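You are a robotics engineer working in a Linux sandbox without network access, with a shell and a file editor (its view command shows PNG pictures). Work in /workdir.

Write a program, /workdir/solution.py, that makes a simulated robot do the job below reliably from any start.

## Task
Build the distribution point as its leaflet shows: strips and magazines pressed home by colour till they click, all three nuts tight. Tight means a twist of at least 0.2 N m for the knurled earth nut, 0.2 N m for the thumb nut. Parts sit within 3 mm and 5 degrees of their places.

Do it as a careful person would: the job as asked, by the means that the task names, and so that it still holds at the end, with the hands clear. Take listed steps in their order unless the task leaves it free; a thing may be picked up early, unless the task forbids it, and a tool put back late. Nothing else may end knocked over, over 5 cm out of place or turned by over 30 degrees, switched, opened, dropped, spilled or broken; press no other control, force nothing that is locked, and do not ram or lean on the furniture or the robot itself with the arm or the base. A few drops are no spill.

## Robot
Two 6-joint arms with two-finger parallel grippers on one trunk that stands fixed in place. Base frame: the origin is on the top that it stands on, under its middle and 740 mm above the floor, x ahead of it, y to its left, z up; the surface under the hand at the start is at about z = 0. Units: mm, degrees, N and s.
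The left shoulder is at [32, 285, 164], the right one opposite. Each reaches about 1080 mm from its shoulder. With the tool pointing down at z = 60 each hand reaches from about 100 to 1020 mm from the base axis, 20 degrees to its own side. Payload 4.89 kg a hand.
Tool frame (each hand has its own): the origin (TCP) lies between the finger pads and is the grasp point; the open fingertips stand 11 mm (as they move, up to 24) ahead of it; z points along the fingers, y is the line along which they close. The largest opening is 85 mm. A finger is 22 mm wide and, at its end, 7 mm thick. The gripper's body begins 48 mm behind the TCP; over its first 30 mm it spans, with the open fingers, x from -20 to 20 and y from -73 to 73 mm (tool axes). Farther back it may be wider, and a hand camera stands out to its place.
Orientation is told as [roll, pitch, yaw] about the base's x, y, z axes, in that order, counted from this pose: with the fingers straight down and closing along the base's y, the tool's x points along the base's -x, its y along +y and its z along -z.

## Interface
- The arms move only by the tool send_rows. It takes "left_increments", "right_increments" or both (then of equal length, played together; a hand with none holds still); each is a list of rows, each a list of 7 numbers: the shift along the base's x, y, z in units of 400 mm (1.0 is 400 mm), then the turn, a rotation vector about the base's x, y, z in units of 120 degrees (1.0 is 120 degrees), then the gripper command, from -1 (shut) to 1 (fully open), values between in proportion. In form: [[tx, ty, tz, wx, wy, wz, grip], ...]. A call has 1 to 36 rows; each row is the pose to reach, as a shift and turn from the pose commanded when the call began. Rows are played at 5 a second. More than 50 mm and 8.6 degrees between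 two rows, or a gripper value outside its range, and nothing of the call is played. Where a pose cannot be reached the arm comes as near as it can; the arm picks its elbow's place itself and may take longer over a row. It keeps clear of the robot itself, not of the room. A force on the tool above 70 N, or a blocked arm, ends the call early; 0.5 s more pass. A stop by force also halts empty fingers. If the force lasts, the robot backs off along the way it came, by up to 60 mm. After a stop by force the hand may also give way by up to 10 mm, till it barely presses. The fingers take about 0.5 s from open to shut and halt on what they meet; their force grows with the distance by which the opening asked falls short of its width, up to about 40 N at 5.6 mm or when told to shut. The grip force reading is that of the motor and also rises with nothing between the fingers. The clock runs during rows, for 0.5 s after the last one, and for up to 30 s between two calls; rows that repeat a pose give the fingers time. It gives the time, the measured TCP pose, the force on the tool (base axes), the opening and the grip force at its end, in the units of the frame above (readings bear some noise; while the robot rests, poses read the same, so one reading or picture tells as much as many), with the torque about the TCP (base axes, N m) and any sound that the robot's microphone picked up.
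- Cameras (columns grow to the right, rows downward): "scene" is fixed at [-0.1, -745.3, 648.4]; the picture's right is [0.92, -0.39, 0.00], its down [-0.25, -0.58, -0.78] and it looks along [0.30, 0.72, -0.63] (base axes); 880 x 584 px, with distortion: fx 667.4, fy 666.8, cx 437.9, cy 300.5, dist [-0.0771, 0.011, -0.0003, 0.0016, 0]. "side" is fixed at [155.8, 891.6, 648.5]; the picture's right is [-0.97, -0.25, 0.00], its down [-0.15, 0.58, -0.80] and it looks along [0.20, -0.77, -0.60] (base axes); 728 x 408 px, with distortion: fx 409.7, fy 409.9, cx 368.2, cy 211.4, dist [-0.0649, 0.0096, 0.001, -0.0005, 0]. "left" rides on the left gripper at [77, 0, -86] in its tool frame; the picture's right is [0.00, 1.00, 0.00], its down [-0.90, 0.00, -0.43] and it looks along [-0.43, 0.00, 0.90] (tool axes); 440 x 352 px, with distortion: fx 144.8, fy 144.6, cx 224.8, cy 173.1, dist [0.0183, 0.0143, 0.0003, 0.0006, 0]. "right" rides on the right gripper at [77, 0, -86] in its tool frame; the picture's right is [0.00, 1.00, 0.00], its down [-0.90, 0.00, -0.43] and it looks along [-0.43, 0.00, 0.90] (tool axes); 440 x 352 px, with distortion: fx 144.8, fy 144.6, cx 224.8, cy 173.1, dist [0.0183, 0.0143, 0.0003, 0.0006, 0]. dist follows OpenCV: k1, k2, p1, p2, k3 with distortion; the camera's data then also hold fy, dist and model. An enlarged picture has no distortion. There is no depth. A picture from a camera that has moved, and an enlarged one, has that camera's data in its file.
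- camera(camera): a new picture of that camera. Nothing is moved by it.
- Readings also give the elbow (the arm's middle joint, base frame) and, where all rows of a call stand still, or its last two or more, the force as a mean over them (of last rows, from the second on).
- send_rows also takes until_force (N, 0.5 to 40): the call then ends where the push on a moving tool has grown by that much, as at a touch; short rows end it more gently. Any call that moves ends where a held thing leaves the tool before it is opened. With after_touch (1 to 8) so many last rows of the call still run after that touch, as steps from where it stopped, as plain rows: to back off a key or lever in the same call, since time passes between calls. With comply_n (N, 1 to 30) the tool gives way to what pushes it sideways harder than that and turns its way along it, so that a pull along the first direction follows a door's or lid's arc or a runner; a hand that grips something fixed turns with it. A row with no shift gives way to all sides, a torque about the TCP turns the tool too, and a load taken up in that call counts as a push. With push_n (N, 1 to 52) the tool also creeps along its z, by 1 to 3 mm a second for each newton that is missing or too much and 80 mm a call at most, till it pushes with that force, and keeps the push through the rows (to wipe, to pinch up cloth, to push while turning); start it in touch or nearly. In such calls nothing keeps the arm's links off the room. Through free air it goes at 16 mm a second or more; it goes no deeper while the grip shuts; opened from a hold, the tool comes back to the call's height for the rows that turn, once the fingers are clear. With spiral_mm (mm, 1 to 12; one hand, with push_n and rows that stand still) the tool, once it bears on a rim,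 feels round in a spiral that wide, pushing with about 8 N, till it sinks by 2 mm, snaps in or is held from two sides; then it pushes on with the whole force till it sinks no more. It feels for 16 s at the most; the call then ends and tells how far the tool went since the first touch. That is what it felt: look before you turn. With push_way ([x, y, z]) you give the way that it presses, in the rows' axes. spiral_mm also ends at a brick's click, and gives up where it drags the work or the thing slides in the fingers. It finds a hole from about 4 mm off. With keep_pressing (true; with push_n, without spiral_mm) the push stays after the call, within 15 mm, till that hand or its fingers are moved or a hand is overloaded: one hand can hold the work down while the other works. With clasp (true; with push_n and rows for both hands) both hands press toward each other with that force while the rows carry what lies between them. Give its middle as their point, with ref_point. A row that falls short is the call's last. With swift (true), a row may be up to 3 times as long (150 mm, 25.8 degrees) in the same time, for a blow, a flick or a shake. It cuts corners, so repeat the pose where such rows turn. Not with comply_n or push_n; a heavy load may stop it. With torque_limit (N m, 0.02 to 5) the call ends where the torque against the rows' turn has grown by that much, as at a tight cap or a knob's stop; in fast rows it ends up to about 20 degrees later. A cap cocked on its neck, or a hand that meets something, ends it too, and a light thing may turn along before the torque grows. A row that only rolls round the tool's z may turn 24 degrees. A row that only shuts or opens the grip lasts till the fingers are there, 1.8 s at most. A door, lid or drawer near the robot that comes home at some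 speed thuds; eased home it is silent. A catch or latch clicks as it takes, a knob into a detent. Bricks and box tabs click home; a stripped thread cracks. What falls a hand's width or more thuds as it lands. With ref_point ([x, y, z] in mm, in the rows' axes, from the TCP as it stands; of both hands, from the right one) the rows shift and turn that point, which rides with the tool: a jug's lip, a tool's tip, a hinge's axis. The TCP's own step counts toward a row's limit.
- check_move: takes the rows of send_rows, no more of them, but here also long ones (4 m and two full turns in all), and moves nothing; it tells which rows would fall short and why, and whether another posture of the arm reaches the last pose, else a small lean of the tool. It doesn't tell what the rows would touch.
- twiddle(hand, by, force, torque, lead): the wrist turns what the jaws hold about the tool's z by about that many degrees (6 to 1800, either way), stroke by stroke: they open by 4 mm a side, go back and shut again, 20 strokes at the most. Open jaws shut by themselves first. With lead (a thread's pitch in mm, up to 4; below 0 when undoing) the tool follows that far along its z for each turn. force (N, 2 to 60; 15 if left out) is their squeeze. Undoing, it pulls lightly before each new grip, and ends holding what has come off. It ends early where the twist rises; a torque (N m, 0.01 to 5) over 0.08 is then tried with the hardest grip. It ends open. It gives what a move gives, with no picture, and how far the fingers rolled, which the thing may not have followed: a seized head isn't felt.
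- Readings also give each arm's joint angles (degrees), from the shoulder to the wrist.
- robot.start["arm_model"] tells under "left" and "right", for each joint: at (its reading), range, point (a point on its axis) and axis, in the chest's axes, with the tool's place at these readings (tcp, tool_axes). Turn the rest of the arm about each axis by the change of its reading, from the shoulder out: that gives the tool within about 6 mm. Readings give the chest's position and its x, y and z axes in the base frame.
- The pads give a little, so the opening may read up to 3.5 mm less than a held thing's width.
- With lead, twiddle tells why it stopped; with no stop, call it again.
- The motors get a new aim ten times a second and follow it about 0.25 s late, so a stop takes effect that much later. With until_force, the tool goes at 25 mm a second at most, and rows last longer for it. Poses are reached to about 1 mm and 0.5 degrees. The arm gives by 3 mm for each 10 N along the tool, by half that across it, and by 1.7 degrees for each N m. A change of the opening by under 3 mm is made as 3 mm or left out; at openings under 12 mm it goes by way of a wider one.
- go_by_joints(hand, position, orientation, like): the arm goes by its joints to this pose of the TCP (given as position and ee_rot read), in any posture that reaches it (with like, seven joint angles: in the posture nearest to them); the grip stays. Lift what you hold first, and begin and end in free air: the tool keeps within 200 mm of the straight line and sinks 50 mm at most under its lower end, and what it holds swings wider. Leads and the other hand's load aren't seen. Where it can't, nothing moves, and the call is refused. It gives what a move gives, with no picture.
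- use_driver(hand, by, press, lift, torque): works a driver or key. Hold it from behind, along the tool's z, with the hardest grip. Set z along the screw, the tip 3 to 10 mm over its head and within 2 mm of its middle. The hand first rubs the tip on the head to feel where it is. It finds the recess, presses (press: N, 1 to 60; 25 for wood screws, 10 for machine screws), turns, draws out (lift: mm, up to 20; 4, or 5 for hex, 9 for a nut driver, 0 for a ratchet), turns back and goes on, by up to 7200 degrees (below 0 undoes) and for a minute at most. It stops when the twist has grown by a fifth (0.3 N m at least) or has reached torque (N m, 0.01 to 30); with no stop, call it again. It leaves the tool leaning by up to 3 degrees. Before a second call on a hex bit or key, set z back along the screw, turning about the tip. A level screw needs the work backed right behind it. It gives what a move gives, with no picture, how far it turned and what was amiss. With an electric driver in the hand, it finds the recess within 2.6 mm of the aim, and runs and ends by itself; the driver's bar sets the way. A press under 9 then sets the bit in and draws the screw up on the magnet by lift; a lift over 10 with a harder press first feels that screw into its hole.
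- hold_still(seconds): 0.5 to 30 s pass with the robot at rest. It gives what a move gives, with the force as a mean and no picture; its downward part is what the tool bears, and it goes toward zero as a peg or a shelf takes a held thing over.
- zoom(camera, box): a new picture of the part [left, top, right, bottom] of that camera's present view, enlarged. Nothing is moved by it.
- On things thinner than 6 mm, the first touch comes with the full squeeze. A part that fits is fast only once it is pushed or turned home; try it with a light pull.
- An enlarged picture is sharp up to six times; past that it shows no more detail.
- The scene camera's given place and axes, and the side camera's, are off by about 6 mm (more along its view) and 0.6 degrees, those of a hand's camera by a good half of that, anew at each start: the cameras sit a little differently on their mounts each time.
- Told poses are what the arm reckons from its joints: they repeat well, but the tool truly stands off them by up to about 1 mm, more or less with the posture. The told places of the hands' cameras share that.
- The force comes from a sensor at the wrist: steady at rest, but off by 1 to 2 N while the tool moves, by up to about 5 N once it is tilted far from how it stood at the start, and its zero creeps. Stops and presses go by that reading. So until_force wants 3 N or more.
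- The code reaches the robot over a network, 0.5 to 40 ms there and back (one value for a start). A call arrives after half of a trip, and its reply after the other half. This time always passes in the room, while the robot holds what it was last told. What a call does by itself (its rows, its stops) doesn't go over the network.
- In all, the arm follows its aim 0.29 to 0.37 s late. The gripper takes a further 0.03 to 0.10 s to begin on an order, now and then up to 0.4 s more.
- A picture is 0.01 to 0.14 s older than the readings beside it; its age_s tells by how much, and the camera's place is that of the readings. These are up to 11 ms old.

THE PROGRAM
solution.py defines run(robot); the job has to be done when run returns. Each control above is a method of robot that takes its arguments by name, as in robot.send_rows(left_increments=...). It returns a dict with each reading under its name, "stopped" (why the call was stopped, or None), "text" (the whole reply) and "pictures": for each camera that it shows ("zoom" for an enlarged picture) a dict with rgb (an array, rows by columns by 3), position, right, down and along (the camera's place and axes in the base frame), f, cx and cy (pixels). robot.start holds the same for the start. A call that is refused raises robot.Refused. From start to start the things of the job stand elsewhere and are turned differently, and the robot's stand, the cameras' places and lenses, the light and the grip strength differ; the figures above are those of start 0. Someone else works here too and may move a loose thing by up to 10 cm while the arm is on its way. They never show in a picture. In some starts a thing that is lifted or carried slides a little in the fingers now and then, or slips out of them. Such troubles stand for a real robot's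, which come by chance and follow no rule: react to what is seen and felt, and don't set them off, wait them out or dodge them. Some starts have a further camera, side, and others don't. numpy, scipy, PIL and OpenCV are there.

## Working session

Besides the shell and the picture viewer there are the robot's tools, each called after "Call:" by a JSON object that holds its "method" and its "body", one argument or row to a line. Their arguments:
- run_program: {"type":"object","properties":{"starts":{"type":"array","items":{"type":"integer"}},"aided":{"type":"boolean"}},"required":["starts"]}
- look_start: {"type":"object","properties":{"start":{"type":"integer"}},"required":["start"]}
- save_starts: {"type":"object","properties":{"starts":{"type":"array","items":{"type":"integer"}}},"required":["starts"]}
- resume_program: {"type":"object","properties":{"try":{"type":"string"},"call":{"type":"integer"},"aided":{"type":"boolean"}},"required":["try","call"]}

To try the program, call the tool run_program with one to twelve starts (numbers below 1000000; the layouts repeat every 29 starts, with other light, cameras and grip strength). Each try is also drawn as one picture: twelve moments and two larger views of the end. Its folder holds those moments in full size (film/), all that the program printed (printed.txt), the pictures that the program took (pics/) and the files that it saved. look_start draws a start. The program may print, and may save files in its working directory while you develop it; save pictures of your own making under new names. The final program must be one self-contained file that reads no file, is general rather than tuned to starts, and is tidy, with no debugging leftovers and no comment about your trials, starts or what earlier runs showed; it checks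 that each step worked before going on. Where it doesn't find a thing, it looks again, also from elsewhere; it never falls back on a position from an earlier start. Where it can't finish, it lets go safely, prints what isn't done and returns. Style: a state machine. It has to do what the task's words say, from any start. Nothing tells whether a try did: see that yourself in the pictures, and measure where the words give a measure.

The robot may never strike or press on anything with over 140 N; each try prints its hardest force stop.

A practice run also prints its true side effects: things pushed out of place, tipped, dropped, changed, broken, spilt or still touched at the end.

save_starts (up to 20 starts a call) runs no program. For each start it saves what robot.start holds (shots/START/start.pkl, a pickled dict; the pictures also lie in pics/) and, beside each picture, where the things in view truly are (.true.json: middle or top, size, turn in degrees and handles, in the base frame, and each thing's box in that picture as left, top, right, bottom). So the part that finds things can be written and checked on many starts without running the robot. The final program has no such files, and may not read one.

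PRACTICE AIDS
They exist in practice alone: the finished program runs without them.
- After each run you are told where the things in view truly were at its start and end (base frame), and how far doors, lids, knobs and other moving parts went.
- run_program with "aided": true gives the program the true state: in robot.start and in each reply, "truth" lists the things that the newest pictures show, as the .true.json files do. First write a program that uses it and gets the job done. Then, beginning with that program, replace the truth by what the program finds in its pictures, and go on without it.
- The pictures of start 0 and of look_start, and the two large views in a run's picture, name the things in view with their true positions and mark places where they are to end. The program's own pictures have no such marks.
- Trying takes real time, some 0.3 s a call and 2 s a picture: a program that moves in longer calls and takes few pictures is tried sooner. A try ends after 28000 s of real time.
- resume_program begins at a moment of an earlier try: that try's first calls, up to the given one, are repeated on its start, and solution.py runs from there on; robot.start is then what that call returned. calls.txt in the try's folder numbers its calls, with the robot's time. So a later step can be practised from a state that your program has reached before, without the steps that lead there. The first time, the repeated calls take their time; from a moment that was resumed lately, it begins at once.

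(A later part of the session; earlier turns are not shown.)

```bash
cd /workdir/dev; cat d_arm.py; cat x_dev.py x_run.py
```

```text
# -------------------------------------------------------------------------------------------------- arms

TOOL_DOWN = pose(np.diag([-1.0, 1.0, -1.0]))
CAMERA = shift(77, 0, -86) @ turn(Y, -25.5) @ turn(Z, 90)       # a hand camera in its tool's frame, as it is told
FULL_OPENING = 85.3
MAX_ROWS = 36


class Trouble(Exception):
    """A step did not work out; the state machine decides what to do about it."""


def fingertip(opening):
    """How far the fingertips stand ahead of the TCP at this opening."""
    return math.sqrt(57.5 ** 2 - (opening / 2 - 5.7) ** 2) - 33.0


@functools.lru_cache
def hand_balls(opening):
    """Balls (x, y, z, radius) in the tool frame that cover the hand; the fingers are given as points."""
    tip, half = fingertip(opening), opening / 2
    finger = [(x, half + y, tip - z, 0) for x in (-11, 0, 11) for y in (0, 7) for z in (0, 9, 18, 28)]
    finger += [(x, half + 13.5, tip - z, 0) for x in (-7, 7) for z in (11, 20, 30)]
    finger += [(0, half + 7, tip - 42, 13), (0, half + 22, tip - 50, 11), (0, half / 2 + 42, tip / 2 - 58, 11),
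               (0, 59, -80, 13), (9, half * 0.7 + 8, tip - 62, 11), (-9, half * 0.7 + 8, tip - 62, 11), (0, 22, -80, 21)]
    body = [(0, 0, -68, 20), (0, 0, -115, 41), (0, 0, -145, 41), (84, 0, -104, 24), (55, 0, -118, 12),
            (-44, 0, -104, 20), (-44, 0, -122, 20)]
    return np.array(finger + [(x, -y, z, r) for x, y, z, r in finger] + body, float)


@functools.lru_cache
def hand_solid(opening):
    """What the hand hides from its own camera, in the tool frame."""
    tip, half = fingertip(opening), opening / 2
    return Solid(mirrored([(-11, 11, half, half + 7, tip - 38, tip, "~"), (-8, 8, half + 6, half + 14, tip - 38, tip - 8, "~"),
                           (-19, 19, half - 2, half + 36, -90, tip - 40, "~"), (-15, 15, half, half + 16, -90, tip - 35, "~")],
                          y=True) + [(-20, 20, -73, 73, -90, -48, "~")])


def chain(start, end, radius, count):
    return np.c_[np.linspace(start, end, count), np.full(count, radius)]


def moved(balls, by):
    return np.c_[apply(by, balls[:, :3]), balls[:, 3]]


def ball_gap(a, b):
    return (np.linalg.norm(a[:, None, :3] - b[:, :3], axis=2) - a[:, 3:] - b[:, 3]).min()


TRUNK = np.vstack([chain((0, 0, 10), (0, 0, 40), 42, 3), chain((-75, 0, 80), (0, 0, 80), 22, 5),
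                   chain((-15, 0, 100), (-250, 0, 800), 24, 24)])


class Arm:
    """One arm: its kinematics, its readings and its moves.

    A stance is (azimuth, reach, height, pitch, bend, roll): the wrist's centre in cylinder coordinates about
    the arm's column, and the three wrist angles. The right arm is treated as the left one's mirror image.
    """

    def __init__(self, robot, side):
        self.robot, self.side = robot, side
        self.mirror = np.array([1.0, 1.0 if side == "left" else -1.0, 1.0])
        model = robot.start["arm_model"][side]
        column, shoulder, _, elbow, wrist1, wrist2, wrist3 = np.array(model["point"]) * self.mirror
        across = np.array(model["axis"][1]) * self.mirror * self.mirror[1]
        self.column = column + np.array(robot.start["chest position"]) * self.mirror
        self.upper = np.linalg.norm(np.cross(elbow - shoulder, across))
        self.fore = np.linalg.norm(wrist1 - elbow)
        self.sideways = abs((wrist2 - column) @ across)
        self.knuckle = abs((wrist3 - wrist2) @ model["axis"][5] if side == "left" else
                           (wrist3 - wrist2) * self.mirror @ model["axis"][5])
        self.tool = np.linalg.norm(np.array(model["tcp"]) * self.mirror - wrist3) + self.knuckle
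        self.lens = robot.start["pictures"][side]
        self.read(robot.start)
        self.at = self.measured                 # where the tool stands when nothing pushes it
        self.grip = 1.0
        self.mount, self.calibrated = np.eye(4), False      # how the camera truly sits against what is told of it
        self.part, self.hold = None, None       # what the fingers hold, and its pose in the tool frame
        self.engaged = False                    # the hand is among things, and has to back out before it travels

    # kinematics

    def stance(self, tool):
        x_axis, z_axis, at = (tool[:3, k] * self.mirror for k in (0, 2, 3))
        centre = at - self.tool * z_axis - self.column
        reach = math.sqrt(max(centre[0] ** 2 + centre[1] ** 2 - self.sideways ** 2, 0.0))
        azimuth = math.atan2(centre[1], centre[0]) + math.atan2(self.sideways, reach)
        out = np.array([math.cos(azimuth), math.sin(azimuth), 0.0])
        across = np.array([-out[1], out[0], 0.0])
        knuckle = unit(np.cross(z_axis, across))
        angles = (math.atan2(knuckle @ out, knuckle[2]), math.acos(np.clip(-z_axis @ across, -1, 1)),
                  math.atan2(x_axis @ np.cross(z_axis, knuckle), -x_axis @ knuckle))
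        pitch, bend, roll = np.degrees(angles)
        return np.array([wrap(math.degrees(azimuth)), reach, centre[2], wrap(pitch - 90) + 90, bend, roll])

    def _frame(self, stance):
        azimuth, pitch, bend, roll = np.radians(stance[[0, 3, 4, 5]])
        out = np.array([math.cos(azimuth), math.sin(azimuth), 0.0])
        across = np.array([-out[1], out[0], 0.0])
        knuckle = out * math.sin(pitch) + Z * math.cos(pitch)
        down = out * math.cos(pitch) - Z * math.sin(pitch)
        z_axis = down * math.sin(bend) - across * math.cos(bend)
        x_axis = (down * math.cos(bend) + across * math.sin(bend)) * -math.sin(roll) - knuckle * math.cos(roll)
        centre = self.column + stance[1] * out - self.sideways * across + stance[2] * Z
        return out, across, knuckle, x_axis, z_axis, centre

    def tool_pose(self, stance):
        x_axis, z_axis, centre = (v * self.mirror for v in self._frame(stance)[3:])
        return pose(np.c_[x_axis, np.cross(z_axis, x_axis), z_axis], centre + self.tool * z_axis)

    def _shoulder_and_elbow(self, stance):
        pitch = math.radians(stance[3])
        out, up = stance[1] - self.knuckle * math.sin(pitch), stance[2] - self.knuckle * math.cos(pitch)
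        cosine = (out ** 2 + up ** 2 - self.upper ** 2 - self.fore ** 2) / (2 * self.upper * self.fore)
        elbow = math.acos(np.clip(cosine, -1, 1))
        lead = math.atan2(self.fore * math.sin(elbow), self.upper + self.fore * math.cos(elbow))
        return math.degrees(math.atan2(out, up) - lead), math.degrees(elbow)

    def slack(self, stance):
        """Degrees to the nearest limit of the joints' useful ranges (below 0 beyond it)."""
        shoulder, elbow = self._shoulder_and_elbow(stance)
        wrist = 90 + shoulder + elbow - stance[3]
        return min(160 - abs(stance[0]), shoulder + 78, 105 - shoulder, elbow - 16, 158 - elbow, wrist + 55, 262 - wrist,
                   stance[4] - 22, 158 - stance[4], 169 - abs(stance[5]), stance[1] - 60)

    def links(self, stance):
        """Balls that cover the column with the shoulder and upper arm, the forearm, and the wrist."""
        out, across, knuckle, _, z_axis, centre = self._frame(stance)
        lean = math.radians(self._shoulder_and_elbow(stance)[0])
        shoulder = self.column - 138 * across
        elbow = shoulder + self.upper * (out * math.sin(lean) + Z * math.cos(lean))
        wrist2 = centre - self.knuckle * knuckle
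        wrist1 = wrist2 + 127 * across
        inner = [chain(self.column - 140 * Z, self.column + 10 * Z, 68, 4), chain(self.column, shoulder - 10 * across, 61, 4),
                 chain(shoulder, elbow, 52, 9), chain(elbow - 10 * across, elbow + 135 * across, 60, 4)]
        fore = [chain(elbow + 131 * across, wrist1, 42, 9)]
        wrist = [chain(wrist1 + 15 * across, wrist2, 43, 4), chain(wrist2 - 18 * knuckle, centre, 43, 4),
                 chain(centre - 18 * z_axis, centre + 75 * z_axis, 43, 3)]
        return [np.vstack(balls) * (*self.mirror, 1) for balls in (inner, fore, wrist)]

    def body(self, tool=None, opening=None):
        """Balls that cover the whole arm and its hand."""
        tool = self.at if tool is None else tool
        hand = moved(hand_balls(self.opening if opening is None else opening), tool)
        return np.vstack(self.links(self.stance(tool)) + [hand])

    # readings and moves

    def read(self, reply):
        turned = Rotation.from_euler("xyz", reply[self.side + "_ee_rot"], degrees=True).as_matrix()
        self.measured = pose(turned, reply[self.side + "_position"]) @ TOOL_DOWN
        self.opening = reply[self.side + "_width"]
        self.force = np.array(reply.get(self.side + "_mean force", reply[self.side + "_force"]))
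        self.moment = np.array(reply[self.side + "_moment"])
        self.reply = reply
        return reply

    def rows(self, path):
        """The path as rows; their rotation vectors run on steadily past half a turn."""
        rows, last = [], np.zeros(3)
        for tool in path:
            turned = rotvec_of(tool @ inv(self.at))
            last = min(turned, turned - 360 * unit(turned), key=lambda option: np.linalg.norm(option - last))
            rows.append([*map(float, (tool[:3, 3] - self.at[:3, 3]) / 400), *map(float, last / 120), self.grip])
        return rows

    def send(self, path, opening=None, **options):
        """Plays one row for each pose of the path; an opening of 0 shuts the fingers with their whole force."""
        if opening is not None:
            self.grip = float(np.clip(2 * opening / FULL_OPENING - 1, -1, 1))
        reply = self.read(self.robot.send_rows(**{self.side + "_increments": self.rows(path)}, **options))
        distance, angle = gap(path[-1], self.measured)
        arrived = not reply["stopped"] and "push_n" not in options and distance < 2.0 and angle < 1.0
        self.at = path[-1] if arrived else self.measured
        return reply

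    def line(self, goal, step=25.0):
        """Poses on the straight way to the goal, starting and ending gently."""
        twist = np.r_[goal[:3, 3] - self.at[:3, 3], rotvec_of(goal @ inv(self.at))]
        count = math.ceil(max(np.linalg.norm(twist[:3]) / step, np.linalg.norm(twist[3:]) / 6, 1e-6))
        shares = (np.arange(count + 1) + 0.5).clip(max=count) / count if count > 1 else [1.0]
        return [pose(from_twist(twist * s)[:3, :3] @ self.at[:3, :3], self.at[:3, 3] + twist[:3] * s) for s in shares]

    def follow(self, path, opening=None):
        """Goes along the path through free air and comes to rest at its end."""
        path = list(path) + [path[-1]]
        while path:
            turns = 120 * np.array(self.rows(path[:MAX_ROWS]))[:, 3:6]
            playable = (np.linalg.norm(np.diff(turns, axis=0), axis=1) < 8.4) & (np.linalg.norm(turns[1:], axis=1) < 170)
            count = 1 + int(np.cumprod(playable).sum())
            reply = self.send(path[:count], opening)
            distance, angle = gap(path[count - 1], self.measured)
            if reply["stopped"] or distance > 6 or angle > 3:
                raise Trouble(f"the {self.side} arm did not get through: {reply['stopped'] or 'it fell short'}")
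            path = path[count:]

    def slide(self, goal, opening=None, step=25.0):
        self.follow(self.line(goal, step), opening)

    def set_fingers(self, opening):
        self.send([self.at], opening)

    def sweep(self, stances, step=42.0):
        """Poses along the stances, spaced as one row may go."""
        stances = np.array(stances)
        fine = np.vstack([np.linspace(a, b, 12, endpoint=False) for a, b in zip(stances, stances[1:])] + [stances[-1]])
        poses = [self.tool_pose(s) for s in fine]
        steps = [gap(a, b) for a, b in zip(poses, poses[1:])]
        length = np.r_[0, np.cumsum([max(distance / step, angle / 7.2, 1e-6) for distance, angle in steps])]
        count = math.ceil(length[-1])
        marks = (np.arange(count + 1) + 0.5).clip(max=count) * length[-1] / count
        return np.array([np.interp(marks, length, column) for column in fine.T]).T

    def can_play(self, path):
        """Whether the robot finds all of the path within its reach and clear of itself."""
        keep = np.unique(np.linspace(0, len(path) - 1, min(len(path), 30)).round().astype(int))
        reply = self.robot.check_move(**{self.side + "_increments": self.rows([path[i] for i in keep])})
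        return "would fall short" not in reply["text"]

    def feel(self, way, force, step=3.0):
        """Shifts the tool by that way until it meets the force; tells whether it did."""
        count = min(MAX_ROWS - 1, math.ceil(np.linalg.norm(way) / step))
        path = [pose(at=np.multiply(way, k / count)) @ self.at for k in range(1, count + 1)]
        stopped = self.send(path + path[-1:], until_force=force)["stopped"]
        if stopped and "force" not in stopped:
            raise Trouble(f"the {self.side} arm was stopped: {stopped}")
        return bool(stopped)

    def twiddle(self, **options):
        reply = self.read(self.robot.twiddle(hand=self.side, **options))
        self.at, self.grip = self.measured, 2 * self.opening / FULL_OPENING - 1
        return reply


# ---- development wrapper (not part of the final program)
import pickle, time, os, traceback, sys
class Logged:
    def __init__(s,robot): s._r=robot; s.start=robot.start; s.Refused=robot.Refused; s._f=open('log.txt','w'); s._n=0; s.t=0
    def note(s,txt): s._f.write('## '+txt+'\n'); s._f.flush()
    def __getattr__(s,name):
        def call(**kw):
            t=time.time(); s._n+=1
            try: r=getattr(s._r,name)(**kw)
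            except s.Refused as e: s.note(f'REFUSED {s._n} {name} {e}'); raise
            s.t=r.get('time_s',s.t)
            if name=='zoom': return r
            args={k:(f"{len(v)}r {np.round(np.array(v[-1])*([400]*3+[120]*3+[1]),1).tolist()}" if k.endswith('increments') else v) for k,v in kw.items()}
            side='left' if ('left_increments' in kw or kw.get('hand')=='left') else 'right'
            other='right' if side=='left' else 'left'
            lines=[l for l in r['text'].split('\n') if not l.startswith(('chest',other+'_',side+'_elbow',side+' joints allow'))]
            s._f.write(f"#{s._n} {side[0].upper()} {name} {args} -> "+'; '.join(lines).replace(side+'_','')[:900]+'\n'); s._f.flush()
            return r
        return call
def f1(v): return '['+' '.join('%.1f'%x for x in v)+']'
def overlay(view,solid,at,name,text,guess=None):
    im=np.ascontiguousarray(view.rgb[:,:,::-1])
    if at is not None:
        P,_=view.outline(solid,at,0)
        for u in view.project(P): cv2.circle(im,(int(u[0]*16),int(u[1]*16)),10,(255,0,255),-1,cv2.LINE_AA,4)
    cv2.putText(im,text,(2,12),0,0.42,(0,255,255),1,cv2.LINE_AA)
    cv2.imwrite(f'ov/{name}.jpg',im,[1,88])
def develop(robot,patience=None,stop_after=None):
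    global PATIENCE
    if patience: PATIENCE=patience
    os.makedirs('ov',exist_ok=True); log=Logged(robot); job=Job(log); depth=[0]; k=[0]; names={}
    for t in job.room.things: names[id(t.solid)]=t.name; names[id(t.sketch)]=t.name+'~'
    dump=open('fits.pkl','wb')
    def wrapv(kind):
        f=getattr(View,kind)
        def g(view,solid,start,frame,*a,**kw):
            depth[0]+=1; t=time.process_time()
            try: at,q=f(view,solid,start,frame,*a,**kw)
            finally: depth[0]-=1
            name=names.get(id(solid),'pads')
            if depth[0]==0:
                caller=sys._getframe(2).f_code.co_name
                if name[-1]!='~' or q>0.55:
                    tw=to_twist(inv(frame)@at@inv(start)@frame); k[0]+=1
                    like=view.likeness(solid,at,a[3])[0] if kind=='search' and len(a)>3 else 0
                    log.note(f'  see {log._n}_{k[0]} {caller} {name} q={q:.2f} like={like:.2f} d={f1(tw)} at={f1(at[:3,3])} yaw={heading(at):.1f} up={f1(at[2,:3])} px={view.scale(at[:3,3]):.1f} cpu={time.process_time()-t:.1f}')
                    overlay(view,solid,at,f'{log._n:04d}_{k[0]}',f'{log._n} {caller} {name} {q:.2f}')
                    if name[-1]!='~':
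                        pickle.dump(dict(n=log._n,k=k[0],caller=caller,kind=kind,name=name,start=start,frame=frame,args=a,at=at,q=q,cam=view.pose,f=view.f,centre=view.centre,
                            rgb=cv2.imencode('.png',view.rgb)[1],free=cv2.imencode('.png',view.free)[1],screens=[(s.all_low,s.all_high,p) for s,p in view.screens],tool=job.arm.at,side=job.arm.side),dump); dump.flush()
            return at,q
        setattr(View,kind,g)
    wrapv('search'); wrapv('fit')
    def wraps(name):
        f=getattr(job,name)
        def g():
            a=job.arm; hold=f' hold={f1(to_twist(a.hold@job.part.grip(nearest_axis(-a.hold[2,:3]),*(job.way[1:4] if job.way else ()))))}' if a.part else ''
            log.note(f'STATE {name} {job.part.name} {a.side} t={log.t:.0f} call={log._n} way={job.way and job.way[1:]}{hold}')
            if stop_after and name=='choose' and job.room.parts[stop_after-1].done: return job.finish
            try: r=f()
            except (Trouble,robot.Refused) as e: log.note(f'TROUBLE in {name}: {e}'); print(f'[t={log.t:.0f} call={log._n} {name}]',end=' '); raise
            if name in('press','tighten'): log.note(f'  height {job.height():.2f}')
            if name=='find': log.note('FOUND '+'; '.join(f'{t.name} {f1(apply(t.pose,t.middle))} {t.score:.2f}' for t in job.room.things if t.pose is not None)+' MISSING '+str([t.name for t in job.room.sought() if t.pose is None]))
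            return r
        setattr(job,name,g)
    for name in 'begin choose find approach grip hand_over put_down carry line_up press tighten release check recover give_up finish'.split(): wraps(name)
    sink=job.sink
    def sink2(force):
        r=sink(force); log.note(f'  sink {force} -> height {job.height():.2f} side {f1((job.arm.at-job.seat_pose())[:2,3])} {"SNAP" if "snap" in r else ""}'); return r
    job.sink=sink2
    job.run(); print('end t',log.t,'calls',log._n)
_print=print
def print(*a,**k):
    if not str(a[0]).endswith(': done'): _print(*a,**k)
def run(robot): develop(robot,patience=3)
```

```bash
cd /workdir/dev; cat e_room.py
```

```text
# -------------------------------------------------------------------------------------------------- room

TABLE_X, TABLE_Y = np.arange(-100, 760, 5.0), np.arange(-1400, 1000, 5.0)
BACK_LEAN = math.radians(25)    # leaflets that stand at the back lean away at least this far
BACK_TOP = 270.0
AMPLE = 12.0                    # so much room to spare is as good as any
HOVER = 70.0                    # how far before a grip the hand stops to look
GAUGE = 14.0                    # how far over the case's first touch a part is lined up
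HAND_GAP = 46.0                 # between two hands along a part that both hold
LIKELY, SURE = 0.66, 0.8        # scores of a thing that is seen from afar
PARKS = [np.array([azimuth, 330.0, 520.0, 90.0, 90.0, 0.0]) for azimuth in (35, 80, 5, 120, 155)]


class Way(typing.NamedTuple):
    """A way to grip a part: by which arm, turned how, where along it, and how much wider than it the fingers open."""
    arm: Arm
    yaw: float
    along: float
    lean: float
    tilt: float
    extra: float


class Room:
    """What is known of the table and the things on it, and how the arms can move among them."""

    def __init__(self, robot):
        self.arms = Arm(robot, "right"), Arm(robot, "left")
        self.case, self.parts = Thing("case", CASE, "grey"), make_parts()
        self.things = [self.case, *self.parts]
        self.cells = lattice(TABLE_X, TABLE_Y, [0.0])[:, :, 0]
        self.bare = np.zeros(self.cells.shape[:2], np.uint8)    # the table is known to be clear of anything else
        self.foot = np.full(len(TABLE_Y), 450.0)                # where that ends at the back, for each y
        self.wall = TABLE_X[-1]

    def other(self, arm):
        return self.arms[arm is self.arms[0]]

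    def placed(self):
        """The things that lie on the table or sit in the case, with their poses."""
        if self.case.pose is not None:
            yield from ((part, self.case.pose @ part.seat) for part in self.parts if part.seated)
        yield from ((thing, thing.pose) for thing in self.things if thing.pose is not None)

    def footprint(self, thing, at, margin):
        """A map of the table's cells that lie within the margin of the thing."""
        corners = (apply(at, thing.solid.corners)[:, 1::-1] - (TABLE_Y[0], TABLE_X[0])) / 5
        hull = cv2.convexHull(corners.round().astype(np.int32))
        cells = cv2.fillConvexPoly(np.zeros_like(self.bare), hull, 1)
        return cv2.polylines(cells, [hull], True, 1, 1 + round(margin / 2.5))

    def note_bare(self, cells):
        self.bare |= cells
        blocked = cv2.dilate(self.bare, np.ones((24, 1)), anchor=(0, 0)) == 0
        blocked[TABLE_X < 450], blocked[-1] = False, True
        self.foot = TABLE_X[blocked.argmax(0)]
        self.wall = max(self.foot.max(), 700.0)

    def sought(self):
        """The loose things whose places are not surely known."""
        held = [arm.part for arm in self.arms]
        return [thing for thing in self.things if not thing.seated and thing not in held and thing.score < SURE]

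    def may_hold(self, patch, x, y):
        """Whether a thing of this patch may lie there: on the table, and not where one as large is sure to be."""
        near = np.linalg.norm(self.cells[..., :2] - (x, y), axis=2) < patch[0] / 2 + 30
        claims = [thing.block.distance(apply(inv(at), [(x, y, 5)]))[0] < 4 for thing, at in self.placed()
                  if thing.kind.patch >= patch and thing.score >= SURE]
        return self.bare[near].mean() > 0.15 and not any(claims)

    def note_sighting(self, like, at, score):
        """Takes it that a thing like this one lies there, unless a better or larger one is known to."""
        area = self.footprint(like, at, 0)
        rivals = [thing for thing in self.things if thing.pose is not None
                  and (self.footprint(thing, thing.pose, 0) & area).sum() > 0.5 * min(area.sum(), thing.size[0] * thing.size[1] / 25)]
        if any((thing.kind.patch, thing.score) > (like.kind.patch, score) for thing in rivals):
            return
        for thing in rivals:
            thing.pose, thing.score = None, 0.0
        twins = [thing for thing in self.sought() if (thing.kind, thing.colour) == (like.kind, like.colour) and thing.score < score]
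        if twins:
            thing = min(twins, key=lambda twin: twin.score)
            thing.pose, thing.score = at, score
            self.note_bare(self.footprint(thing, at, 15))

    # room to spare

    def from_back(self, balls):
        """How far the balls are from the wall and from what stands before it."""
        x, y, z, radius = balls[balls[:, 0] + balls[:, 3] > self.foot.min() - 40].T[:, :, None]
        ahead = np.maximum((self.foot[::2] - x) * math.cos(BACK_LEAN) + z * math.sin(BACK_LEAN), z - BACK_TOP)
        distance = np.minimum(np.hypot(np.maximum(ahead, 0), np.maximum(np.abs(y - TABLE_Y[::2]) - 5, 0)), self.wall - x)
        return (distance - radius).min(initial=99.0)

    def from_things(self, balls, but):
        nearest = 99.0
        balls = balls[balls[:, 2] - balls[:, 3] < 150]
        for thing, at in self.placed():
            if thing is not but and len(balls):
                local = apply(inv(at), balls[:, :3])
                near = (np.abs(local - thing.middle) - thing.size / 2).max(1) - balls[:, 3] < 30
                if near.any():
                    nearest = min(nearest, (thing.block.distance(local[near]) - balls[near, 3]).min())
        return nearest

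    def spare(self, arm, tool, opening, part=None, hold=None, other=None, careful=False):
        """The room to spare at a pose, up to AMPLE; below 0 the arm cannot be there.

        The part rides in the hand if its hold is given, and other holds the balls of the other arm.
        A careful move may bring the fingers close to things and the part into touch with them.
        """
        stance = arm.stance(tool)
        if arm.slack(stance) < 0:
            return arm.slack(stance) - 50
        inner, fore, wrist = arm.links(stance)
        hand = moved(hand_balls(round(opening)), tool)
        load = moved(part.hull, tool @ hold) if part and hold is not None else hand[:0]
        outer = np.vstack([hand, load, wrist])
        low = np.vstack([hand, wrist]) if careful else outer
        things = min(self.from_things(low, part), 99 if careful else (low[:, 2] - low[:, 3]).min())
        gaps = [AMPLE, 2 * arm.slack(stance), 4 * (things - 0.5) if careful else things - 8,
                self.from_back(np.vstack([outer, fore])) - 6, ball_gap(np.vstack([outer, fore, inner]), TRUNK) - 10,
                ball_gap(wrist, inner) - 30, ball_gap(np.vstack([hand, load]), inner) - 15,
                ball_gap(np.vstack([hand[hand[:, 3] > 0], load]), fore) - 10]
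        if other is not None:
            gaps.append(ball_gap(np.vstack([outer, fore, inner]), other) - 12)
        return min(gaps)

    def best_park(self, arm, tools):
        """Where the other arm can wait while this one goes to those poses, and the room between them."""
        other = self.other(arm)
        balls = np.vstack([arm.body(tool, 40) for tool in tools])
        parks = sorted(PARKS, key=lambda park: gap(other.tool_pose(park), other.at)[0] > 20)
        rooms = [min(AMPLE, ball_gap(balls, other.body(other.tool_pose(park), 50)) - 14) for park in parks]
        return other.tool_pose(parks[np.argmax(rooms)]), max(rooms)

    def spare_for(self, arm, poses, part):
        """The least room for a careful step through (tool, opening, hold) poses, with the other arm parked."""
        least = AMPLE
        for tool, opening, hold in poses:
            least = min(least, self.spare(arm, tool, opening, part, hold, careful=True))
            if least < 0:
                return least
        return min(least, self.best_park(arm, [poses[0][0], poses[-1][0]])[1])

    # routes

    @staticmethod
    def routes(start, end, short):
        """Lists of stances that lead from one stance to another, the plainer ones first."""
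        if short:
            yield [start, end]
        for height in (250, 330, 430, 560, 0):
            first, last = (np.r_[s[:2], max(s[2], height), s[3:]] for s in (start, end))
            yield [start, first, last, end]
            for reach in (330, 240, 450):
                near, far = (np.r_[s[0], reach, s[2:]] for s in (first, last))
                yield [start, first, (near + far) / 2, last, end]
                yield [start, first, near, far, last, end]
                yield [start, near, far, last, end]
                yield [start, first, near, far, end]
        dice = np.random.default_rng(0)
        for _ in range(150):
            first, last = (s + dice.normal(0, (15, 110, 0, 10, 10, 25)) + (0, 0, dice.uniform(0, 250), 0, 0, 0)
                           for s in (start, end))
            yield [start, first, last, end]

    def travel(self, arm, goal, opening=None):
        """Takes the tool to the goal through free air, with the other arm where it stands."""
        other = self.other(arm)
        other_balls = np.vstack([other.body()] + [moved(other.part.hull, other.at @ other.hold)] if other.part else [other.body()])
        width = max(arm.opening, opening or 0)

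        def spare(tool):
            return self.spare(arm, tool, width, arm.part, arm.hold, other_balls)

        least = min(0.0, spare(arm.at), spare(goal)) - 1
        refusals = 0
        for stances in self.routes(arm.stance(arm.at), arm.stance(goal), gap(arm.at, goal)[0] < 110):
            if any(spare(arm.tool_pose(stance)) < least for stance in stances[1:-1]):
                continue
            path = [arm.tool_pose(stance) for stance in arm.sweep(stances)]
            if all(spare(tool) >= least for tool in path[::-1]):
                if arm.can_play(path):
                    return arm.follow(path, opening)
                refusals += 1
                if refusals == 6:
                    break
        raise Trouble(f"no free way was found for the {arm.side} arm")

    def make_way(self, arm, tools):
        """Parks the other arm clear of these poses."""
        other, park = self.other(arm), self.best_park(arm, tools)[0]
        if gap(other.at, park)[0] > 20:
            self.travel(other, park)

    def vantage(self, spot, height, wanted_yaw):
        """An arm and a pose of its tool from which its camera looks straight down on the spot, or None."""
        options = []
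        for arm, yaw in itertools.product(self.arms, range(0, 360, 45)):
            tool = on_table(*spot, yaw) @ shift(CAMERA[0, 3], 0, height) @ TOOL_DOWN
            room = self.spare(arm, tool, FULL_OPENING, arm.part, arm.hold)
            if room >= 0:
                sight = chain((*spot, 0), (*spot, height), 0, 12)
                room = min(room, self.best_park(arm, [tool])[1], ball_gap(sight, arm.links(arm.stance(tool))[0]) / 4 + 2)
                cost = abs(wrap(yaw - wanted_yaw)) / 30 + arm.stance(tool)[1] / 150 + 6 * bool(arm.part)
                options.append((room - cost, arm, tool))
        return max(options, key=lambda option: option[0])[1:] if options else None

    # grips

    def hover_over(self, arm, tool, part, hold):
        """A pose near the tool's in which the part hangs higher than the case, wherever that stands, and its room."""
        outward = unit((tool[:3, 3] - arm.column * arm.mirror) * (1, 1, 0))
        hovers = [pose(at=outward * aside + Z * (POST_TOP + 22 - part.seat[2, 3])) @ tool
                  for aside in ((0,) if part.kind is COVER else (0, -45, 45))]
        rooms = [self.spare_for(arm, [(hover, part.kind.width, hold)], part) for hover in hovers[:1]]
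        rooms += [self.spare_for(arm, [(hover, part.kind.width, hold)], part) for hover in hovers[1:] if rooms[0] < 4]
        return hovers[np.argmax(rooms)], max(rooms)

    def seat_options(self, arm, part, hold):
        """(merit, yaw) for the ways round in which the arm can fit the part with this hold, the best first."""
        options = []
        for yaw in range(0, 360, 30 if part.kind is NUT else 180):
            tool = self.case.pose @ part.seat @ turn(Z, yaw) @ inv(hold)
            poses = [(tool, part.kind.width, hold), (shift(z=part.kind.entry + GAUGE) @ tool, part.kind.width, hold)]
            if part.kind is NUT:
                poses += [(tool @ turn(Z, roll), 38, None) for roll in (130, 100, 70, 35, -20)]
            rolls = [arm.stance(p[0])[5] for p in poses]
            room = self.spare_for(arm, poses, part) if np.ptp(rolls) < 180 else -1
            if room >= 0:
                room = min(room, self.hover_over(arm, tool, part, hold)[1])
            if room >= 0:
                options.append((room - abs(rolls[0] - arm.stance(arm.at)[5]) / 90, yaw))
        return sorted(options, reverse=True)

    def best_pick(self, part, busy, setbacks):
        """The best way to pick the part up, or None; busy is the arm that last worked, setbacks are counted by way."""
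        up = nearest_axis(part.pose[2, :3])
        upright = up[2] > 0
        yaws, alongs, leans = (0, 180), (0,), (0, 15, -15, 30, -30, 45, -45)
        if part.kind is NUT:
            yaws, leans = range(0, 360, 30), (0,)
        elif part.kind.snaps:
            alongs = (0, 12, -12) if upright else (38, -38)
        elif part.kind is COVER:
            leans = leans[:5]
        tilts = (0,) if part.kind is COVER else (0, 12, -12, 22, -22)
        ways = [Way(*way) for way in itertools.product(self.arms, yaws, alongs, leans, tilts, (16, 9))]
        costs = [abs(way.lean) / 3 + abs(way.tilt) / 1.5 + upright * abs(way.along) / 3 + (way.extra < 16) * 3
                 + (way.arm is not busy) + 8 * setbacks[way[:4]] + 2 * setbacks[way.arm] for way in ways]
        best, best_merit, seats = None, -math.inf, {}
        for index in np.argsort(costs, kind="stable"):
            way, cost = ways[index], costs[index]
            if best_merit > AMPLE - cost - 2:
                break
            arm, grip, width = way.arm, part.grip(up, *way[1:5]), part.width(up)
            tool, hold, back = part.pose @ grip, part.squared(inv(grip)), shift(z=-HOVER / 2)
            poses = [(tool, width + way.extra, None), (tool @ back, width + way.extra, None),
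                     (shift(z=lift_of(part)) @ tool, width, hold), (tool @ back @ back, width + way.extra, None)]
            room = self.spare_for(arm, poses, part)
            if room >= 0 and upright:
                if way[:4] not in seats:
                    seats[way[:4]] = self.seat_options(arm, part, hold)
                cost += 3 - min(3, seats[way[:4]][0][0]) if seats[way[:4]] else 40
            cost += abs(arm.stance(tool)[5] - arm.stance(arm.at)[5]) / 120 + arm.stance(tool)[1] / 300
            if room >= 0 and room - cost > best_merit:
                best, best_merit = way, room - cost
        return best

    def meetings(self, giver):
        """(merit, giver's tool, taker's grip) for ways to pass the giver's part on upright, the best first."""
        taker, part, hold = self.other(giver), giver.part, giver.hold
        held_at = inv(hold)[0, 3]
        along = held_at - math.copysign(HAND_GAP, held_at)
        top, side = Z, nearest_axis(-hold[2, :3])
        across = -giver.mirror[1] * Y
        options = []
        for yaw, tilt, swing, x, y, z in itertools.product((0, 180), (45, 30, 60), (0, 25, -25), (330, 260), (0, -120, 120), (250, 330)):
            cost = abs(tilt - 45) / 10 + abs(swing) / 15 + (x != 330) + abs(y) / 100 + (z != 250)
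            options.append((cost, yaw, tilt, swing, x, y, z))
        found = []
        for cost, yaw, tilt, swing, x, y, z in sorted(options):
            sine, cosine = math.sin(math.radians(tilt)), math.cos(math.radians(tilt))
            new_side, new_top = Z * cosine - across * sine, Z * sine + across * cosine
            turned = np.c_[new_side, new_top, np.cross(new_side, new_top)] @ np.array([side, top, np.cross(side, top)])
            at = on_table(x, y, swing) @ pose(turned, z * Z)
            given, grip = at @ inv(hold), part.grip(Z, yaw, along)
            taken, back = at @ grip, shift(z=-HOVER)
            apart = ball_gap(giver.body(given, 48), taker.body(taken, 40))
            room = min(self.spare(giver, given, 48, part, hold), self.spare(giver, given @ back, 48), 4 * apart,
                       self.spare(taker, taken, 40, part, inv(grip)), self.spare(taker, taken @ back, 40))
            if room >= 0:
                cost += abs(taker.stance(taken)[5]) / 120 + 5 * (not self.seat_options(taker, part, inv(grip)))
                found.append((room - cost, given, grip))
            if len(found) == 6:
                break
        return sorted(found, key=lambda option: -option[0])

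    def free_spot(self, arm):
        """A pose of the tool in which it sets its part down with room round it."""
        part, hold = arm.part, arm.hold
        up = nearest_axis(-hold[2, :3])
        taken = np.bitwise_or.reduce([self.footprint(thing, at, 10) for thing, at in self.placed()])
        free = self.bare & ~taken & (self.cells[..., 0] > 120) & (self.cells[..., 0] < self.foot - 30)
        spots = self.cells[::6, ::6][free[::6, ::6] > 0]
        for x, y, _ in sorted(spots, key=lambda spot: np.linalg.norm(spot - (330, 0, 0))):
            for yaw in (0, 180, 90, 270):
                at = on_table(x, y, yaw) @ part.resting(up)
                if free[self.footprint(part, at, 20) > 0].all():
                    poses = [(shift(z=z) @ at @ inv(hold), part.width(up) + 16, hold) for z in (0, lift_of(part))]
                    if self.spare_for(arm, poses, part) > AMPLE / 2:
                        return at @ inv(hold)
        raise Trouble(f"no free spot was found for the {part.name}")


def lift_of(part):
    """How far a part is raised straight up before it is carried."""
    return 25.0 if part.kind is COVER else HOVER
```

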